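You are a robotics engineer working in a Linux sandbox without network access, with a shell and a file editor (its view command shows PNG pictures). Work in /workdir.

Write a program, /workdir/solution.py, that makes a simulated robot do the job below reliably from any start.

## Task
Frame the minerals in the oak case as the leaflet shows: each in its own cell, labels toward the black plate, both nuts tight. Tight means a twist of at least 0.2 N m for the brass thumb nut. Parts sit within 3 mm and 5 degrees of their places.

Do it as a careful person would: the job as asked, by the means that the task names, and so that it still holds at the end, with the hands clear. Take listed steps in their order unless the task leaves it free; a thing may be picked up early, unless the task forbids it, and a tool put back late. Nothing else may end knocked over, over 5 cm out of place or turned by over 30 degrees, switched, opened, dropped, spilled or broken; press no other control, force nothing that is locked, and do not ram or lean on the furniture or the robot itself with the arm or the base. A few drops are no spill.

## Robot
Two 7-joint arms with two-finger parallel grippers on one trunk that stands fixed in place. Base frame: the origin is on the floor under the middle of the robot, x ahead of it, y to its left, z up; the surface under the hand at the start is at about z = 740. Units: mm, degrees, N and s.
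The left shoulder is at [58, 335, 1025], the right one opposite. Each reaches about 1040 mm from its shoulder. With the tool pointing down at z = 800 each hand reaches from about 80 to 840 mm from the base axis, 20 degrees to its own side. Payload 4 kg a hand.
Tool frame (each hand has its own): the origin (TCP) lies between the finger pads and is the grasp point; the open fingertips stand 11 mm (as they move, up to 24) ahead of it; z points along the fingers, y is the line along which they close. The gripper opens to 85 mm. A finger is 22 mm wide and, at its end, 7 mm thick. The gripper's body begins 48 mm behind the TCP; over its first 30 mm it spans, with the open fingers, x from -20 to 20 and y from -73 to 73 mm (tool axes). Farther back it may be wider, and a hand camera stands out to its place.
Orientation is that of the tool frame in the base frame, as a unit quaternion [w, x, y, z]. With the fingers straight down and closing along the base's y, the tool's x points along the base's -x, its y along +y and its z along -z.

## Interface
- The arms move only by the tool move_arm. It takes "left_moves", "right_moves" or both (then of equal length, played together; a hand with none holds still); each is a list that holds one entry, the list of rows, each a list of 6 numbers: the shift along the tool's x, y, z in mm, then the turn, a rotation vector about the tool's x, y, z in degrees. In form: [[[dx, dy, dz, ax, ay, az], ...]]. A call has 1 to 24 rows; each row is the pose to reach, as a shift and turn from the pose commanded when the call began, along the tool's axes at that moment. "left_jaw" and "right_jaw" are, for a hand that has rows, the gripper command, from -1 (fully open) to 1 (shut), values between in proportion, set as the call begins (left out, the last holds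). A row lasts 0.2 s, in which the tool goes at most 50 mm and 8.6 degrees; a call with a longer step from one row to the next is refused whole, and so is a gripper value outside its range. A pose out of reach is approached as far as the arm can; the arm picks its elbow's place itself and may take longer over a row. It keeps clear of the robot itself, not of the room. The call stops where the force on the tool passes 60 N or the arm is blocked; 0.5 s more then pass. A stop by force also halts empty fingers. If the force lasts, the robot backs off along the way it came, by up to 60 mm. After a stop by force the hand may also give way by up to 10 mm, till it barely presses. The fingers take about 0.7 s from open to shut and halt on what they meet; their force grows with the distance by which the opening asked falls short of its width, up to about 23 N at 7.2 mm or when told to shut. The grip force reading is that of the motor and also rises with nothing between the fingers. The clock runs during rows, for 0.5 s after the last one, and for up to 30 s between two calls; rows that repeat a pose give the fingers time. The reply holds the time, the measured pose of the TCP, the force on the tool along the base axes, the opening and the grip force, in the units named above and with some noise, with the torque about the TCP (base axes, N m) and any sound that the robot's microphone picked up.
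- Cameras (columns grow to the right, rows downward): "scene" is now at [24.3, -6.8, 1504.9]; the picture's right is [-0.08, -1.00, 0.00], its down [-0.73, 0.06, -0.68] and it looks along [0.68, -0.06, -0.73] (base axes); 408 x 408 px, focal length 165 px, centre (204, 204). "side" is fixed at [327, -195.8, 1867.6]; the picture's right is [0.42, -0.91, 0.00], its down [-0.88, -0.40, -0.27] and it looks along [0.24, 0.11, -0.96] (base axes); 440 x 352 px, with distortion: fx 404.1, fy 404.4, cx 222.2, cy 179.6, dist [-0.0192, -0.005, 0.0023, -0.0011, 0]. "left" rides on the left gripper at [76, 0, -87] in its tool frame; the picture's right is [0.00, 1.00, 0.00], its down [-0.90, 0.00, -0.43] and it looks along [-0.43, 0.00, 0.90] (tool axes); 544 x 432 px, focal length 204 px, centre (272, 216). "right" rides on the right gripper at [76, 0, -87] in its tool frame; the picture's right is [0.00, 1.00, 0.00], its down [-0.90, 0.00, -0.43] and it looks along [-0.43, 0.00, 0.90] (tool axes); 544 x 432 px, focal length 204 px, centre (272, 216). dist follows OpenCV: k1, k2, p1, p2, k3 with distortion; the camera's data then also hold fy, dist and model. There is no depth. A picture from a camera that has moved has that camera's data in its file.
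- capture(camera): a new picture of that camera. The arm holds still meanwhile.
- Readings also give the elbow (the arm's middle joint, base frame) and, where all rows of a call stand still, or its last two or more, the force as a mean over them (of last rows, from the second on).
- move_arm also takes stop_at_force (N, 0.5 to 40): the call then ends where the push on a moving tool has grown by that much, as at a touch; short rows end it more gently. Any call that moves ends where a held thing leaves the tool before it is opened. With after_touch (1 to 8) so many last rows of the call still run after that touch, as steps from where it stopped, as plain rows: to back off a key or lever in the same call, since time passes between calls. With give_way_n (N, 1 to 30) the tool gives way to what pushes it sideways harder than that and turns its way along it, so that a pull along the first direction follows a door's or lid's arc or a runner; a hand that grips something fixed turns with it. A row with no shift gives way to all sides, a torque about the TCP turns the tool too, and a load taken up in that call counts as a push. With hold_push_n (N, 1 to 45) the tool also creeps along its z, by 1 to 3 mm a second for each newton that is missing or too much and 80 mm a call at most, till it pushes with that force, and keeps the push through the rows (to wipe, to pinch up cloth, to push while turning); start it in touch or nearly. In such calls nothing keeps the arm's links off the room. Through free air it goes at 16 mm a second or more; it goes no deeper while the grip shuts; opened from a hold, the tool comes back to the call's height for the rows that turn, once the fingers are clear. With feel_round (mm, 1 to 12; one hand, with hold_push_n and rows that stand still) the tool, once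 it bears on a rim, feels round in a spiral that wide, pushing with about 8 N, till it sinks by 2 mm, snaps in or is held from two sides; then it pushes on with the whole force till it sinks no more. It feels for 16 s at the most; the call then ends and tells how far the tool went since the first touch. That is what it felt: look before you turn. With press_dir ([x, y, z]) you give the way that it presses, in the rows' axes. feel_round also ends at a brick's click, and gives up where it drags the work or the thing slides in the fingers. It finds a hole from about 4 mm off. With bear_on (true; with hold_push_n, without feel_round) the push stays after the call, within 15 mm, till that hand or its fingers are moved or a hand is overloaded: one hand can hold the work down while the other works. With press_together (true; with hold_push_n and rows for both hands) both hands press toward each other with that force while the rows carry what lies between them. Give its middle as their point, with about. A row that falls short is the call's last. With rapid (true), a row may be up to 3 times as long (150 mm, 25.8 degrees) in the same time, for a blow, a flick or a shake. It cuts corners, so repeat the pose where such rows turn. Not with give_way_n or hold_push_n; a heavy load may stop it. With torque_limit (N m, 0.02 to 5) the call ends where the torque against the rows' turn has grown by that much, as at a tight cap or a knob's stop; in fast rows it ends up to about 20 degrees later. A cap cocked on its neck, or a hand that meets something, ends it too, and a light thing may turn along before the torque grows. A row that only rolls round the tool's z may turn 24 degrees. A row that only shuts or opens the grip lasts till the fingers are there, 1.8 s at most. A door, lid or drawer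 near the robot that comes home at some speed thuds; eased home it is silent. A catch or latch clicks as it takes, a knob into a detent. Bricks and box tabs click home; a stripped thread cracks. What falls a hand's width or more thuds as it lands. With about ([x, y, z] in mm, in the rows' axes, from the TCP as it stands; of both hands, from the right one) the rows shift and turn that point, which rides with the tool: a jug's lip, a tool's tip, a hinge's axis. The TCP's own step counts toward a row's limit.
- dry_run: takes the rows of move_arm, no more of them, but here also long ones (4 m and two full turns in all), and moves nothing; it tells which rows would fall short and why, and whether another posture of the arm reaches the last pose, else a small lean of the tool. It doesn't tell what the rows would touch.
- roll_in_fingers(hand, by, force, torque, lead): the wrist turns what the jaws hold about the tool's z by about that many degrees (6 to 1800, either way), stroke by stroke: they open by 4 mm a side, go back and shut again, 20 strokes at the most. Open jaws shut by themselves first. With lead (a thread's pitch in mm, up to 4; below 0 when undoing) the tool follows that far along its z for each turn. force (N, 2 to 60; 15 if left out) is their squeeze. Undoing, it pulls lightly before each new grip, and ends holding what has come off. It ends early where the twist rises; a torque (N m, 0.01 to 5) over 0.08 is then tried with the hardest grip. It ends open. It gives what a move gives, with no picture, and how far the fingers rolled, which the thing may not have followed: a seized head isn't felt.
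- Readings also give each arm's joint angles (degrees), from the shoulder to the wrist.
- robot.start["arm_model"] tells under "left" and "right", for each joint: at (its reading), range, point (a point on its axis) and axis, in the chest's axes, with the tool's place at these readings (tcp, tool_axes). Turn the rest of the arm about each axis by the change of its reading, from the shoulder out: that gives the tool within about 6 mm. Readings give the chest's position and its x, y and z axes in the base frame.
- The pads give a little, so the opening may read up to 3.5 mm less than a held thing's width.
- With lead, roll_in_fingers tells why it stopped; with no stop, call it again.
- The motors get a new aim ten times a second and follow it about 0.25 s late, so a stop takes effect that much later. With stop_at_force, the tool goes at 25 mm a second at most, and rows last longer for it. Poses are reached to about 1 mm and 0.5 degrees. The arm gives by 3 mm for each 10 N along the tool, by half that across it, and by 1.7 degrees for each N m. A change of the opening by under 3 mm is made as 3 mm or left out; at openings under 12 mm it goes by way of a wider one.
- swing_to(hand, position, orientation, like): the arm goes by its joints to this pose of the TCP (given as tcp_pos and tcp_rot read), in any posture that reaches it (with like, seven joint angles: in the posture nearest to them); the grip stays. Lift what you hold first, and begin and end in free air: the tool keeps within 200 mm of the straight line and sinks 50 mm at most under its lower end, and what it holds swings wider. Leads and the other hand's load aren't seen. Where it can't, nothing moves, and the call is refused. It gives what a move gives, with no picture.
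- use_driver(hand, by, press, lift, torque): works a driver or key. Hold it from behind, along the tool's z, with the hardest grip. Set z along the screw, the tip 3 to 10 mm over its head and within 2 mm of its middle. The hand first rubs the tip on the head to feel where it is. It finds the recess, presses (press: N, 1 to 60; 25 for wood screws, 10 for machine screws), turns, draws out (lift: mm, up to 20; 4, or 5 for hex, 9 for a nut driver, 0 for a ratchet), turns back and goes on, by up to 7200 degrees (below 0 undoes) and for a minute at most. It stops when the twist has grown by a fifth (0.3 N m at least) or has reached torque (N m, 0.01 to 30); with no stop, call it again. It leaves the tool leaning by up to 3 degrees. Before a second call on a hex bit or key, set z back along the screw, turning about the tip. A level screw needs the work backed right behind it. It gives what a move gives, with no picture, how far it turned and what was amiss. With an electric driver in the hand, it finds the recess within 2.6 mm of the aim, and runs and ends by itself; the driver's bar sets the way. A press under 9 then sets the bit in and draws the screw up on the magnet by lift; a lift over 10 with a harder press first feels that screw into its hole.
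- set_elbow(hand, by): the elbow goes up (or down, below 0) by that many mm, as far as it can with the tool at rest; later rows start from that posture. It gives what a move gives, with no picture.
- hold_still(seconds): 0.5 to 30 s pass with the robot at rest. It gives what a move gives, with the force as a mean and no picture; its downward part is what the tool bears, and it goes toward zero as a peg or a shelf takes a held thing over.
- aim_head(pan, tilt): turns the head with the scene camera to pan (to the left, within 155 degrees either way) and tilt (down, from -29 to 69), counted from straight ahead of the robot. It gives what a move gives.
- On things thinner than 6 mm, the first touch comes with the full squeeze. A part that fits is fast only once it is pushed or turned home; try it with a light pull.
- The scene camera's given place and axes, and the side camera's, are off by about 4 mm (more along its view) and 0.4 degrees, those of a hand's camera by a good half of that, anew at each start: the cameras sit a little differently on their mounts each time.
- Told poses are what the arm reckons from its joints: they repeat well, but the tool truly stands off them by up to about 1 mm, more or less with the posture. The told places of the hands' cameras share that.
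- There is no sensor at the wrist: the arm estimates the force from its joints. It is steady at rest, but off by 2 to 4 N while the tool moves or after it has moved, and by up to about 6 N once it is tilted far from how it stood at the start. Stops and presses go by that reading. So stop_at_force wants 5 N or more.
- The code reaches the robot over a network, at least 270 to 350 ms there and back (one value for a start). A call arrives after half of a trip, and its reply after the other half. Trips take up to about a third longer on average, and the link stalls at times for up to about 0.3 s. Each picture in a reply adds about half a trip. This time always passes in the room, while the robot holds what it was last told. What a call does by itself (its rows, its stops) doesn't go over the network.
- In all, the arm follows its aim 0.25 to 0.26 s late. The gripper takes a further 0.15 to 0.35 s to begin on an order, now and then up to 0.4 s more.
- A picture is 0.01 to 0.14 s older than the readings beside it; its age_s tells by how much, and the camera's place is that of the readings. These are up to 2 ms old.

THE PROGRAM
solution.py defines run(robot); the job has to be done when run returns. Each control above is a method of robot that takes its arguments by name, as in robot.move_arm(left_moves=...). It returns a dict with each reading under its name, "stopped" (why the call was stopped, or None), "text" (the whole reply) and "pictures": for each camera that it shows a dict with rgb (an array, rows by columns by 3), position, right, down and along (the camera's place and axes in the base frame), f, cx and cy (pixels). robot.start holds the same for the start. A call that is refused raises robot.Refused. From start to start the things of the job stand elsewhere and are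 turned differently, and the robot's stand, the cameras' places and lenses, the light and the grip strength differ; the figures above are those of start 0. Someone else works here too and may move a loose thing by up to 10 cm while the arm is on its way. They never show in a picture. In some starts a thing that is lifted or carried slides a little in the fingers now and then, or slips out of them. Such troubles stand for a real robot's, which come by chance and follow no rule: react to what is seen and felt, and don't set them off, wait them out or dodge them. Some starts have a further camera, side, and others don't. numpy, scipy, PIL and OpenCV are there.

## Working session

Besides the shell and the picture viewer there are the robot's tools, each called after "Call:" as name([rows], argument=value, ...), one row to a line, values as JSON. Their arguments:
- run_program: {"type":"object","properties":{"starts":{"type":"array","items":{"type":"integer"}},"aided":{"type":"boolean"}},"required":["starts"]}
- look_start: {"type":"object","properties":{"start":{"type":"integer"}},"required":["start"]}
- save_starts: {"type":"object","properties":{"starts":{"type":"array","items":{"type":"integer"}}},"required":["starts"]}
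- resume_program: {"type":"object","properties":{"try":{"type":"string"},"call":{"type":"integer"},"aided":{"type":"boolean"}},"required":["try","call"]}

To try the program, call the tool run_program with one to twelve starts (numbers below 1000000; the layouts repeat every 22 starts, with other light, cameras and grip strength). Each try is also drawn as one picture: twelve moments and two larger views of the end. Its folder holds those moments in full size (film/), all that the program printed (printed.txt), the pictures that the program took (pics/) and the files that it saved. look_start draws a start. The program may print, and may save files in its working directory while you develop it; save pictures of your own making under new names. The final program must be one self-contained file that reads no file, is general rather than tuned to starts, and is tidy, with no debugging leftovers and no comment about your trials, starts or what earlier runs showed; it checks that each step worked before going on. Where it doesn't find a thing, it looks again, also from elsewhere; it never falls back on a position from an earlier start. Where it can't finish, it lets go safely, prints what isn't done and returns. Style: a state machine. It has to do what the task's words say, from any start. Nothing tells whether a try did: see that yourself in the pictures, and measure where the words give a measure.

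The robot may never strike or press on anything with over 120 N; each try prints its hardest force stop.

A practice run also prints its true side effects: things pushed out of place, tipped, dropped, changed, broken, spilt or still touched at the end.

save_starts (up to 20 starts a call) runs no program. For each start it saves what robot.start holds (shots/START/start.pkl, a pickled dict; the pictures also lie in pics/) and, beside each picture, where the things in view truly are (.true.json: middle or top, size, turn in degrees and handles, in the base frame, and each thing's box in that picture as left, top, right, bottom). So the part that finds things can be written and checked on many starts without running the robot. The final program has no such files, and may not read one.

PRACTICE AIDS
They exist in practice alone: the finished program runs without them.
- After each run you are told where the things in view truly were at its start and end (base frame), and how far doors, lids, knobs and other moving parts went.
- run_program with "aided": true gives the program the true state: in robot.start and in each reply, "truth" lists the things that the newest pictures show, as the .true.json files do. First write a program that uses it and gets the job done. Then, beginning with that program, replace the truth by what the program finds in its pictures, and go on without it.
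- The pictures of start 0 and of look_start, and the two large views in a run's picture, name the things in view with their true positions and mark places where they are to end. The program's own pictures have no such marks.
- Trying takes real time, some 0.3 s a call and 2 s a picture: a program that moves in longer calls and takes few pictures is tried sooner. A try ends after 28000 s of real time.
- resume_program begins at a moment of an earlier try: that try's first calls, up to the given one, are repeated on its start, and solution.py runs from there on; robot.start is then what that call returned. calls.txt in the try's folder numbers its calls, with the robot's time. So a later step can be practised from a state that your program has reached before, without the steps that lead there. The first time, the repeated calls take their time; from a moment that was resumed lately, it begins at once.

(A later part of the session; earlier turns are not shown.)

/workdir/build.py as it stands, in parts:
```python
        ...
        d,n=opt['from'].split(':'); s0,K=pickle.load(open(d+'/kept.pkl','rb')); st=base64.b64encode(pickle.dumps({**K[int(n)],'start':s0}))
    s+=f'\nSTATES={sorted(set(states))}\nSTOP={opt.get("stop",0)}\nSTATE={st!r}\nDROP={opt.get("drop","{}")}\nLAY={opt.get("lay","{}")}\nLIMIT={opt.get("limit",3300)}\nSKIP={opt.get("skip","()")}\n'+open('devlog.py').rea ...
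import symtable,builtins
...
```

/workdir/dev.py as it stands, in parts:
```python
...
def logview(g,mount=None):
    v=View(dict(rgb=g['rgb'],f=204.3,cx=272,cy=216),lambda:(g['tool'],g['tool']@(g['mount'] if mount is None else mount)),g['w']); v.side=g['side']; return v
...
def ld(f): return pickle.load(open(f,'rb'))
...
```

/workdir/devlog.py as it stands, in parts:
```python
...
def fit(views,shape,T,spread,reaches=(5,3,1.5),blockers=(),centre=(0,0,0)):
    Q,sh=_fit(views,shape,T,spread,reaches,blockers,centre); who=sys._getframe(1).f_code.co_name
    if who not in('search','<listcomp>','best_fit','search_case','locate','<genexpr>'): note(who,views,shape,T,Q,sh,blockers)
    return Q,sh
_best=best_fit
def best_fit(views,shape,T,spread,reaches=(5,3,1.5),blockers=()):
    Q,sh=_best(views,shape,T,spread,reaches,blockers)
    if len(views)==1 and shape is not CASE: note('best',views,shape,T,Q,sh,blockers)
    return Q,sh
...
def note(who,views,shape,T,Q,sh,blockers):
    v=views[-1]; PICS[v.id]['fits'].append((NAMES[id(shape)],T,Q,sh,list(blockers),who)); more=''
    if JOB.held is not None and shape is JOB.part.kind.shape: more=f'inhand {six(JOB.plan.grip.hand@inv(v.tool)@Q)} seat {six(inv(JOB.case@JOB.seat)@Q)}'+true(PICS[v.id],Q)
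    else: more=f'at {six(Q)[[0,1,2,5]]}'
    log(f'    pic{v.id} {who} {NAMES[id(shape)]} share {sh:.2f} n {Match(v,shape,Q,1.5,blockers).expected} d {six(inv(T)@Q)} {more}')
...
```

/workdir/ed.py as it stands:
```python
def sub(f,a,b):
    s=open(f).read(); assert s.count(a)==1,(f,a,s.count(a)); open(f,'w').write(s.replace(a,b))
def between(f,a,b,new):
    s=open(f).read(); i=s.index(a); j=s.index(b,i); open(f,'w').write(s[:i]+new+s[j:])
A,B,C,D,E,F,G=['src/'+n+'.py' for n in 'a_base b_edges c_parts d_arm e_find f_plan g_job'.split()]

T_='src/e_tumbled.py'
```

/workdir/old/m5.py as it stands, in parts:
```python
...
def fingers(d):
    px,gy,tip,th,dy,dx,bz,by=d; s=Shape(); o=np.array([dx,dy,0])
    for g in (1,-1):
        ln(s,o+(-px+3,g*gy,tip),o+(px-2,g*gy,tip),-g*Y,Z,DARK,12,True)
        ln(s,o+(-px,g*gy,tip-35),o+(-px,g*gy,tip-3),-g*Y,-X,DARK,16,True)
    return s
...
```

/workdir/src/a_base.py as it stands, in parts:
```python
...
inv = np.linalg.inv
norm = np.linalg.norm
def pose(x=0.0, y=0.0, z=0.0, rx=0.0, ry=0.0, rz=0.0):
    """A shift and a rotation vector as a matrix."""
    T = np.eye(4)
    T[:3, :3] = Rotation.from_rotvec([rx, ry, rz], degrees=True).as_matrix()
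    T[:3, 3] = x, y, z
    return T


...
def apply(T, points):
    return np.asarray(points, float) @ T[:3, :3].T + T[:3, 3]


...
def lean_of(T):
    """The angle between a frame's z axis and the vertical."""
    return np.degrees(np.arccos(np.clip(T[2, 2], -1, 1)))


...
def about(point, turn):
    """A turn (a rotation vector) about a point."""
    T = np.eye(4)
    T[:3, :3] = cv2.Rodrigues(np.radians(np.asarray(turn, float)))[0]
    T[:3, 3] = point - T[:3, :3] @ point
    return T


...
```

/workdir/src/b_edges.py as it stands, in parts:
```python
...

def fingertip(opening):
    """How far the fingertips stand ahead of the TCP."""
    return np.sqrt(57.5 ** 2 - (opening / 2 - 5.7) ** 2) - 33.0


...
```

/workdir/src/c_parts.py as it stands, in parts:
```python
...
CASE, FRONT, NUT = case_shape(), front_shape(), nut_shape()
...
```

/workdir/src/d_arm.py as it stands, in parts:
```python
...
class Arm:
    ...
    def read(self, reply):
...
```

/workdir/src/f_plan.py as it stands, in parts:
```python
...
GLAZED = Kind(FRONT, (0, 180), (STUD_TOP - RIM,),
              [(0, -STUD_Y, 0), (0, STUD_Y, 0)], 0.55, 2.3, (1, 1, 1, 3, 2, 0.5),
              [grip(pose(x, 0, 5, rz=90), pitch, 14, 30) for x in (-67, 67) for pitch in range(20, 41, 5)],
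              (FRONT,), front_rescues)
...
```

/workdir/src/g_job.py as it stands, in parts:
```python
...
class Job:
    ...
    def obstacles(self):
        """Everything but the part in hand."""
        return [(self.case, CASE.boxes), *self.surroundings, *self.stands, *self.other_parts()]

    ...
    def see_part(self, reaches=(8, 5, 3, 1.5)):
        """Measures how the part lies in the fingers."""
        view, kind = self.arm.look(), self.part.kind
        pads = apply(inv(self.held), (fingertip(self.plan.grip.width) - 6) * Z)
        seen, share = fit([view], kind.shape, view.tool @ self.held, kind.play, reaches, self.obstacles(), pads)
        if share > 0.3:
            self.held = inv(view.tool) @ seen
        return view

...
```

View /workdir/v/a.png

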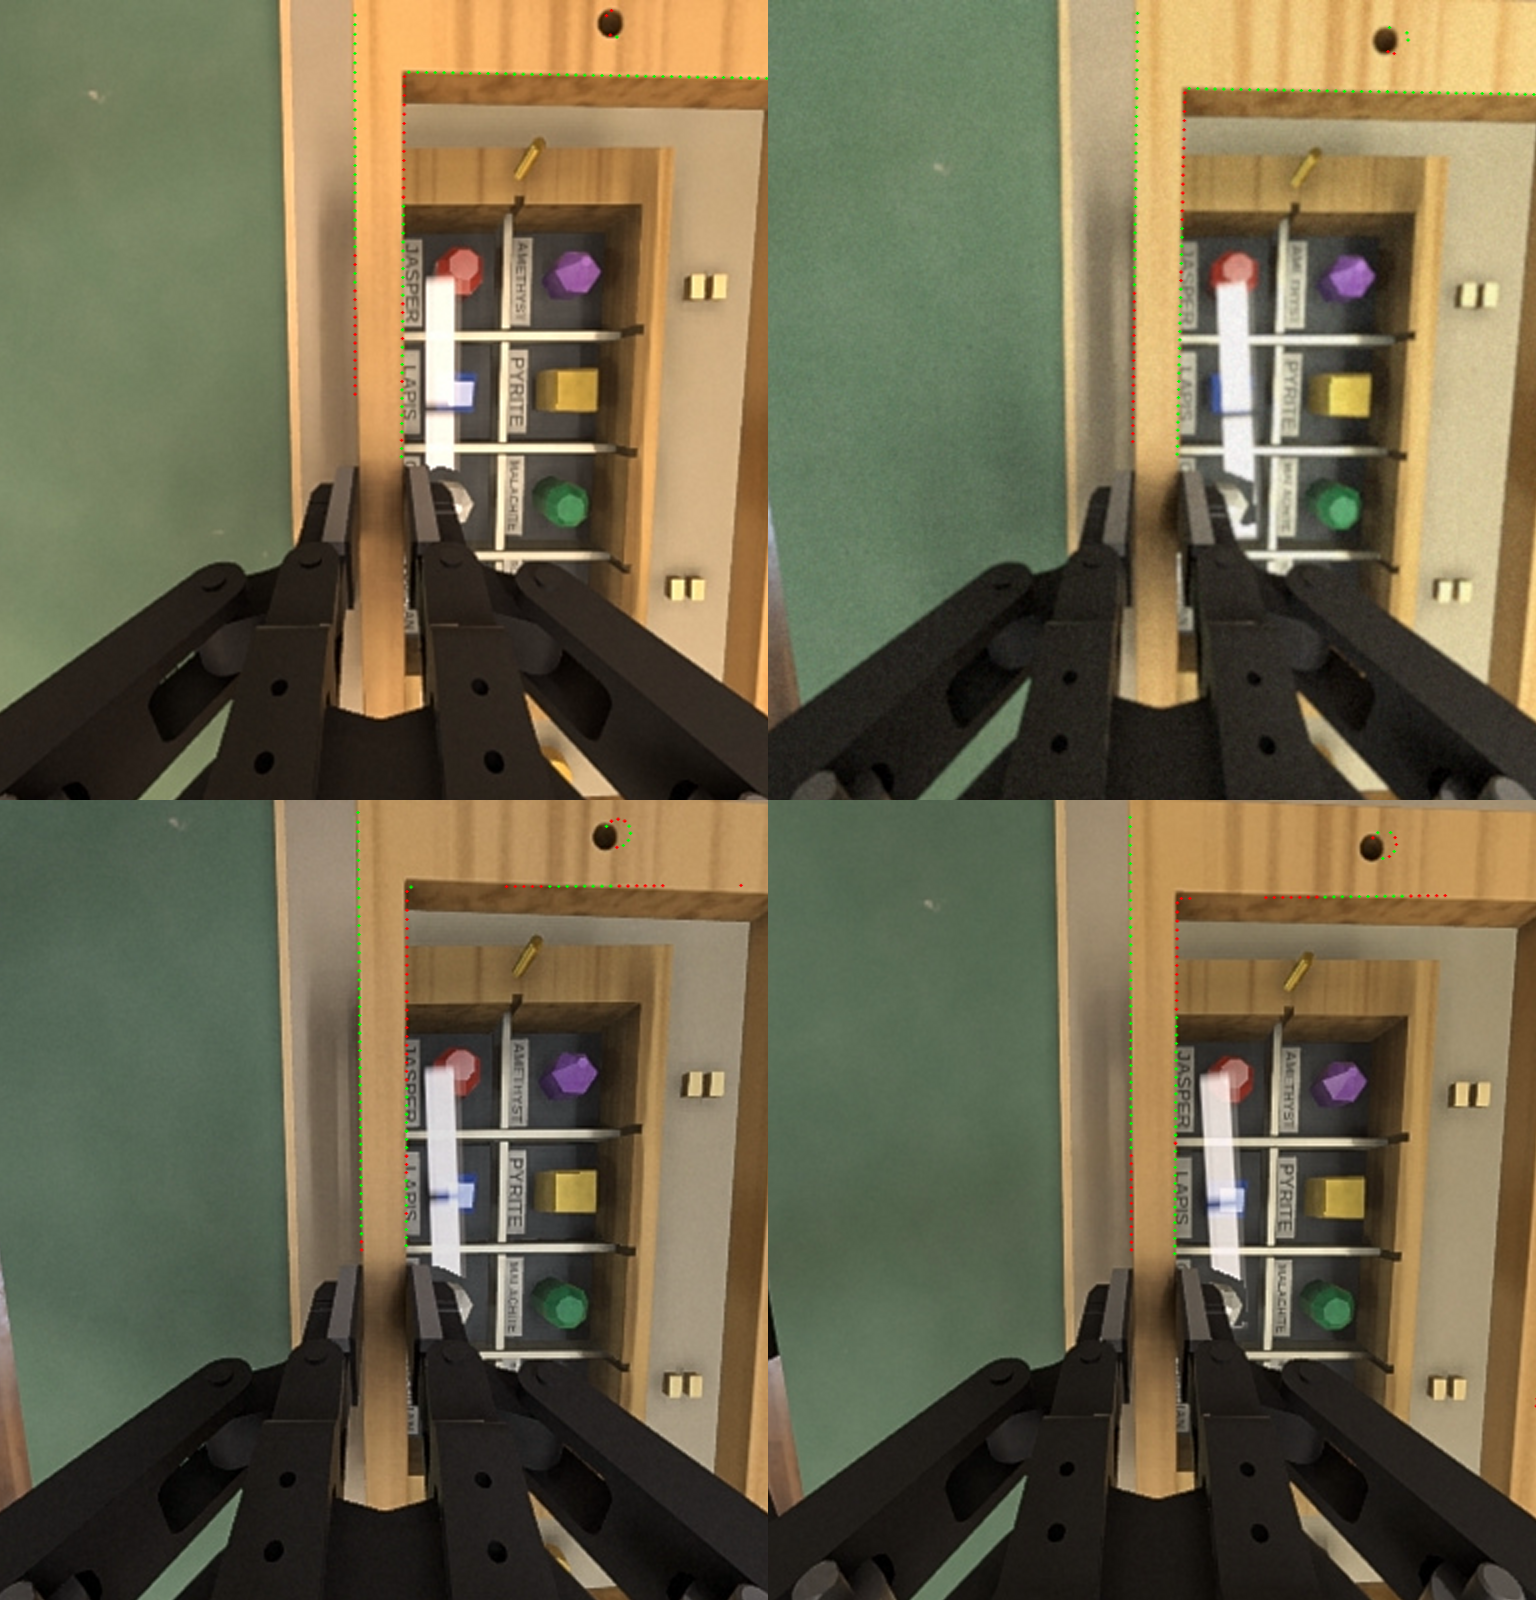

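```bash
cd /workdir && cat > t2.py <<'EOF'
exec(open('tjob.py').read().split("if __name__")[0])
cases=ld('front.pkl')
for c in cases:
    c['v']=logview({**c['g'],'rgb':cv2.imdecode(c['jpg'],1)}); c['pads']=apply(inv(c['T'])@c['g']['tool'],(fingertip(14)-6)*Z)
def ev(name,f):
    t0=time.time(); R=[]
    for c in cases:
        Q,sh=f(c); t=c['t']; e=apply(Q,7*Z)-t['centre'] if t else np.zeros(3); R.append((sh,*e,lean_of(Q)-(t['tilt'] if t else 0)))
    R=np.array(R); print(name,'share',np.percentile(R[:,0],[0,3,10,50]).round(2),'xy',np.percentile(norm(R[:,1:3],axis=1),[50,90,100]).round(1),'z',np.percentile(R[:,3],[0,10,50,90,100]).round(1),f'{(time.time()-t0)/len(cases):.2f}s')
    for c,r in zip(cases,R):
        if r[0]<.8 or abs(r[3])>3: print('   ',c['run'],c['i'],r.round(2))
def multi(starts,play=GLAZED.play,reaches=(8,5,3,1.5),good=.85,again=0):
    def f(c):
        best=(None,-1)
        for s in starts:
            r=fit([c['v']],FRONT,c['T']@pose(*s[:3])@about(c['pads'],s[3:]),play,reaches,c['b'],c['pads'])
            if r[1]>best[1]: best=r
            if best[1]>good: break
        if again: best=fit([c['v']],FRONT,best[0],play,(3,1.5),c['b'],c['pads'])
        return best
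    return f
z=[(0,0,0,0,0,0)]
ev('base',multi(z))
ev('4tips',multi(z+[(0,0,0,*3*w) for w in (X,-X,Y,-Y)]))
ev('9tips',multi([(0,0,0,a,b,0) for a in (0,3,-3) for b in (0,3,-3)]))
ev('9tips again',multi([(0,0,0,a,b,0) for a in (0,3,-3) for b in (0,3,-3)],again=1))
ev('reach14',multi(z,reaches=(14,8,5,3,1.5)))
EOF
python t2.py
```

```text
base share [0.4  0.49 0.71 0.9 ] xy [0.8 1.4 3.9] z [-5.4 -1.  -0.4  0.5  8.6] 0.04s
    042_start2 141 [ 0.55  0.76 -2.67  0.56 -0.04]
    042_start21 111 [ 0.48 -0.23 -1.24  4.9  -0.86]
    042_start21 112 [ 0.44 -0.45 -2.21  1.51 -0.32]
    044_start211 148 [ 0.68 -1.25 -1.86  4.4  -0.84]
    045_start222 157 [ 0.66  0.53 -2.24  5.85 -0.5 ]
    045_start222 158 [ 0.52  0.98 -1.14  4.11 -0.31]
    045_start223 240 [ 0.58 -0.04 -3.17  3.47 -2.49]
    045_start223 241 [ 0.44 -0.27 -3.58  4.79 -1.89]
    045_start223 242 [ 0.74 -1.04  0.01 -5.39 -5.72]
    045_start224 179 [ 0.69 -0.36 -2.5   3.23 -0.99]
    045_start228 153 [ 0.52 -1.35 -3.67  4.7  -2.24]
    045_start228 154 [ 0.4  -0.4  -2.32  5.22 -3.58]
    045_start228 155 [ 0.49  0.43  0.07  3.91 -1.63]
    045_start228 156 [0.56 0.36 1.22 5.75 0.5 ]
    045_start228 157 [ 0.65 -1.18 -1.62  8.56 -2.15]
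4tips share [0.59 0.83 0.86 0.9 ] xy [0.7 1.2 3.4] z [-5.4 -1.  -0.4  0.1  3.6] 0.06s
    045_start223 240 [ 0.59 -0.09 -3.39  3.62 -2.52]
    045_start223 242 [ 0.74 -1.04  0.01 -5.39 -5.72]
9tips share [0.81 0.83 0.86 0.9 ] xy [0.7 1.2 1.8] z [-1.5 -1.  -0.4  0.1  0.8] 0.07s
9tips again share [0.79 0.84 0.86 0.9 ] xy [0.7 1.2 1.8] z [-1.5 -1.  -0.4  0.   0.7] 0.09s
    043_start206 164 [ 0.79  0.6  -0.5  -0.64  0.17]
reach14 share [0.5  0.81 0.86 0.9 ] xy [0.8 1.3 5. ] z [-5.5 -1.  -0.4  0.1  7.8] 0.05s
    045_start223 240 [ 0.55 -1.32 -4.82  6.69 -1.21]
    045_start223 242 [ 0.65 -0.68  2.79 -5.53 -6.03]
    045_start228 154 [ 0.5  -0.79 -1.68  0.56 -0.54]
    045_start228 157 [ 0.53  0.43 -0.72  7.78 -1.6 ]
```

```bash
cd /workdir && cat > t.py <<'EOF'
from ed import *
between(B,'def best_fit(','def fingertip','''def best_of(fits):
    """The first of the fits, unless another is clearly better."""
    best = max(fits, key=lambda result: result[1])
    return best if best[1] > fits[0][1] + 0.03 else fits[0]


def best_fit(views, shape, T, spread, reaches=(5, 3, 1.5), blockers=()):
    """The best of the fits that begin at T and a little to each side of it."""
    starts = [T, *(T @ pose(*7 * way) for way in (X, -X, Y, -Y))]
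    return best_of([fit(views, shape, start, spread, reaches, blockers) for start in starts])


''')
sub(G,'''        """Measures how the part lies in the fingers."""
''','''        """Measures how the part lies in the fingers. The heavy front may have tipped any way."""
''')
sub(G,'''        seen, share = fit([view], kind.shape, view.tool @ self.held, kind.play, reaches, self.obstacles(), pads)
''','''        tips = (0, 3, -3) if kind is GLAZED else (0,)
        starts = [view.tool @ self.held @ about(pads, (x, y, 0)) for x in tips for y in tips]
        seen, share = best_of([fit([view], kind.shape, start, kind.play, reaches, self.obstacles(), pads) for start in starts])
''')
sub('devlog.py','''    if who not in('search',''','''    if who=='<listcomp>' and sys._getframe(2).f_code.co_name=='see_part' or who=='see_part': PEND.append((views,shape,T,blockers))
    elif who not in('search',''')
sub('devlog.py','''_best=best_fit
''','''PEND=[]; _of=best_of
def best_of(fits):
    Q,sh=_of(fits)
    if PEND: views,shape,T,blockers=PEND[0]; PEND.clear(); note('see_part',views,shape,T,Q,sh,blockers)
    return Q,sh
_best=best_fit
''')
EOF
python t.py; sed -i '/^ev(/d' t2.py; cat >> t2.py <<'EOF'
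ev('final',lambda c:best_of([fit([c['v']],FRONT,c['T']@about(c['pads'],(a,b,0)),GLAZED.play,(8,5,3,1.5),c['b'],c['pads']) for a in (0,3,-3) for b in (0,3,-3)]))
EOF
python t2.py; python build.py limit=6500; python tjob.py "[0,2,4,13,19]"
```

```text
final share [0.81 0.83 0.86 0.9 ] xy [0.7 1.2 1.8] z [-1.5 -1.  -0.4  0.1  0.8] 0.40s
undefined set() {'tag', 'start'} unused set() set()
2229 lines
0 R90/20 R0/25y-17 R0/25y-17 L0/25y-17 L0/0 R0/0 L0/10 [ASIDE L0/0 [-60 210]] R0/0 L0/0 L0/0 L0/0 L0/10 R90/20 R0/0 R0/0 23.6
2 L-90/20 L0/40y-18t7s9 L0/35y-17s10 L0/25y-17s17 L0/0 L0/0 L0/0 L0/5 L0/0 L0/0 L0/0 L0/0 R90/20 [ASIDE R-45/0 [ -75 -195]] L45/0 R0/0 13.4
4 R90/20 R0/25y-17 R0/25y-17 L0/25y-17 L0/0 R0/0 L0/10 R0/10s24 L0/0 L0/0 R0/0 R0/10 R90/20 R0/0 R0/0 0.3
13 R90/20 R0/25y-17s27 R0/25y-17 R0/35y-17s19 L0/10 R0/0 L0/25 [ASIDE L0/0 [-75 225]] R0/0 L0/0 L0/10 R0/5 R0/20 R90/20 R0/0 R0/0 11.5
19 R90/20 R0/25y-17s23 R0/25y-17 L0/30y-17s24 L0/0 R0/0 L0/20 R0/10s18 L0/0 L0/0 R0/0 R0/15 R90/20 R0/0 R0/0 0.3
```

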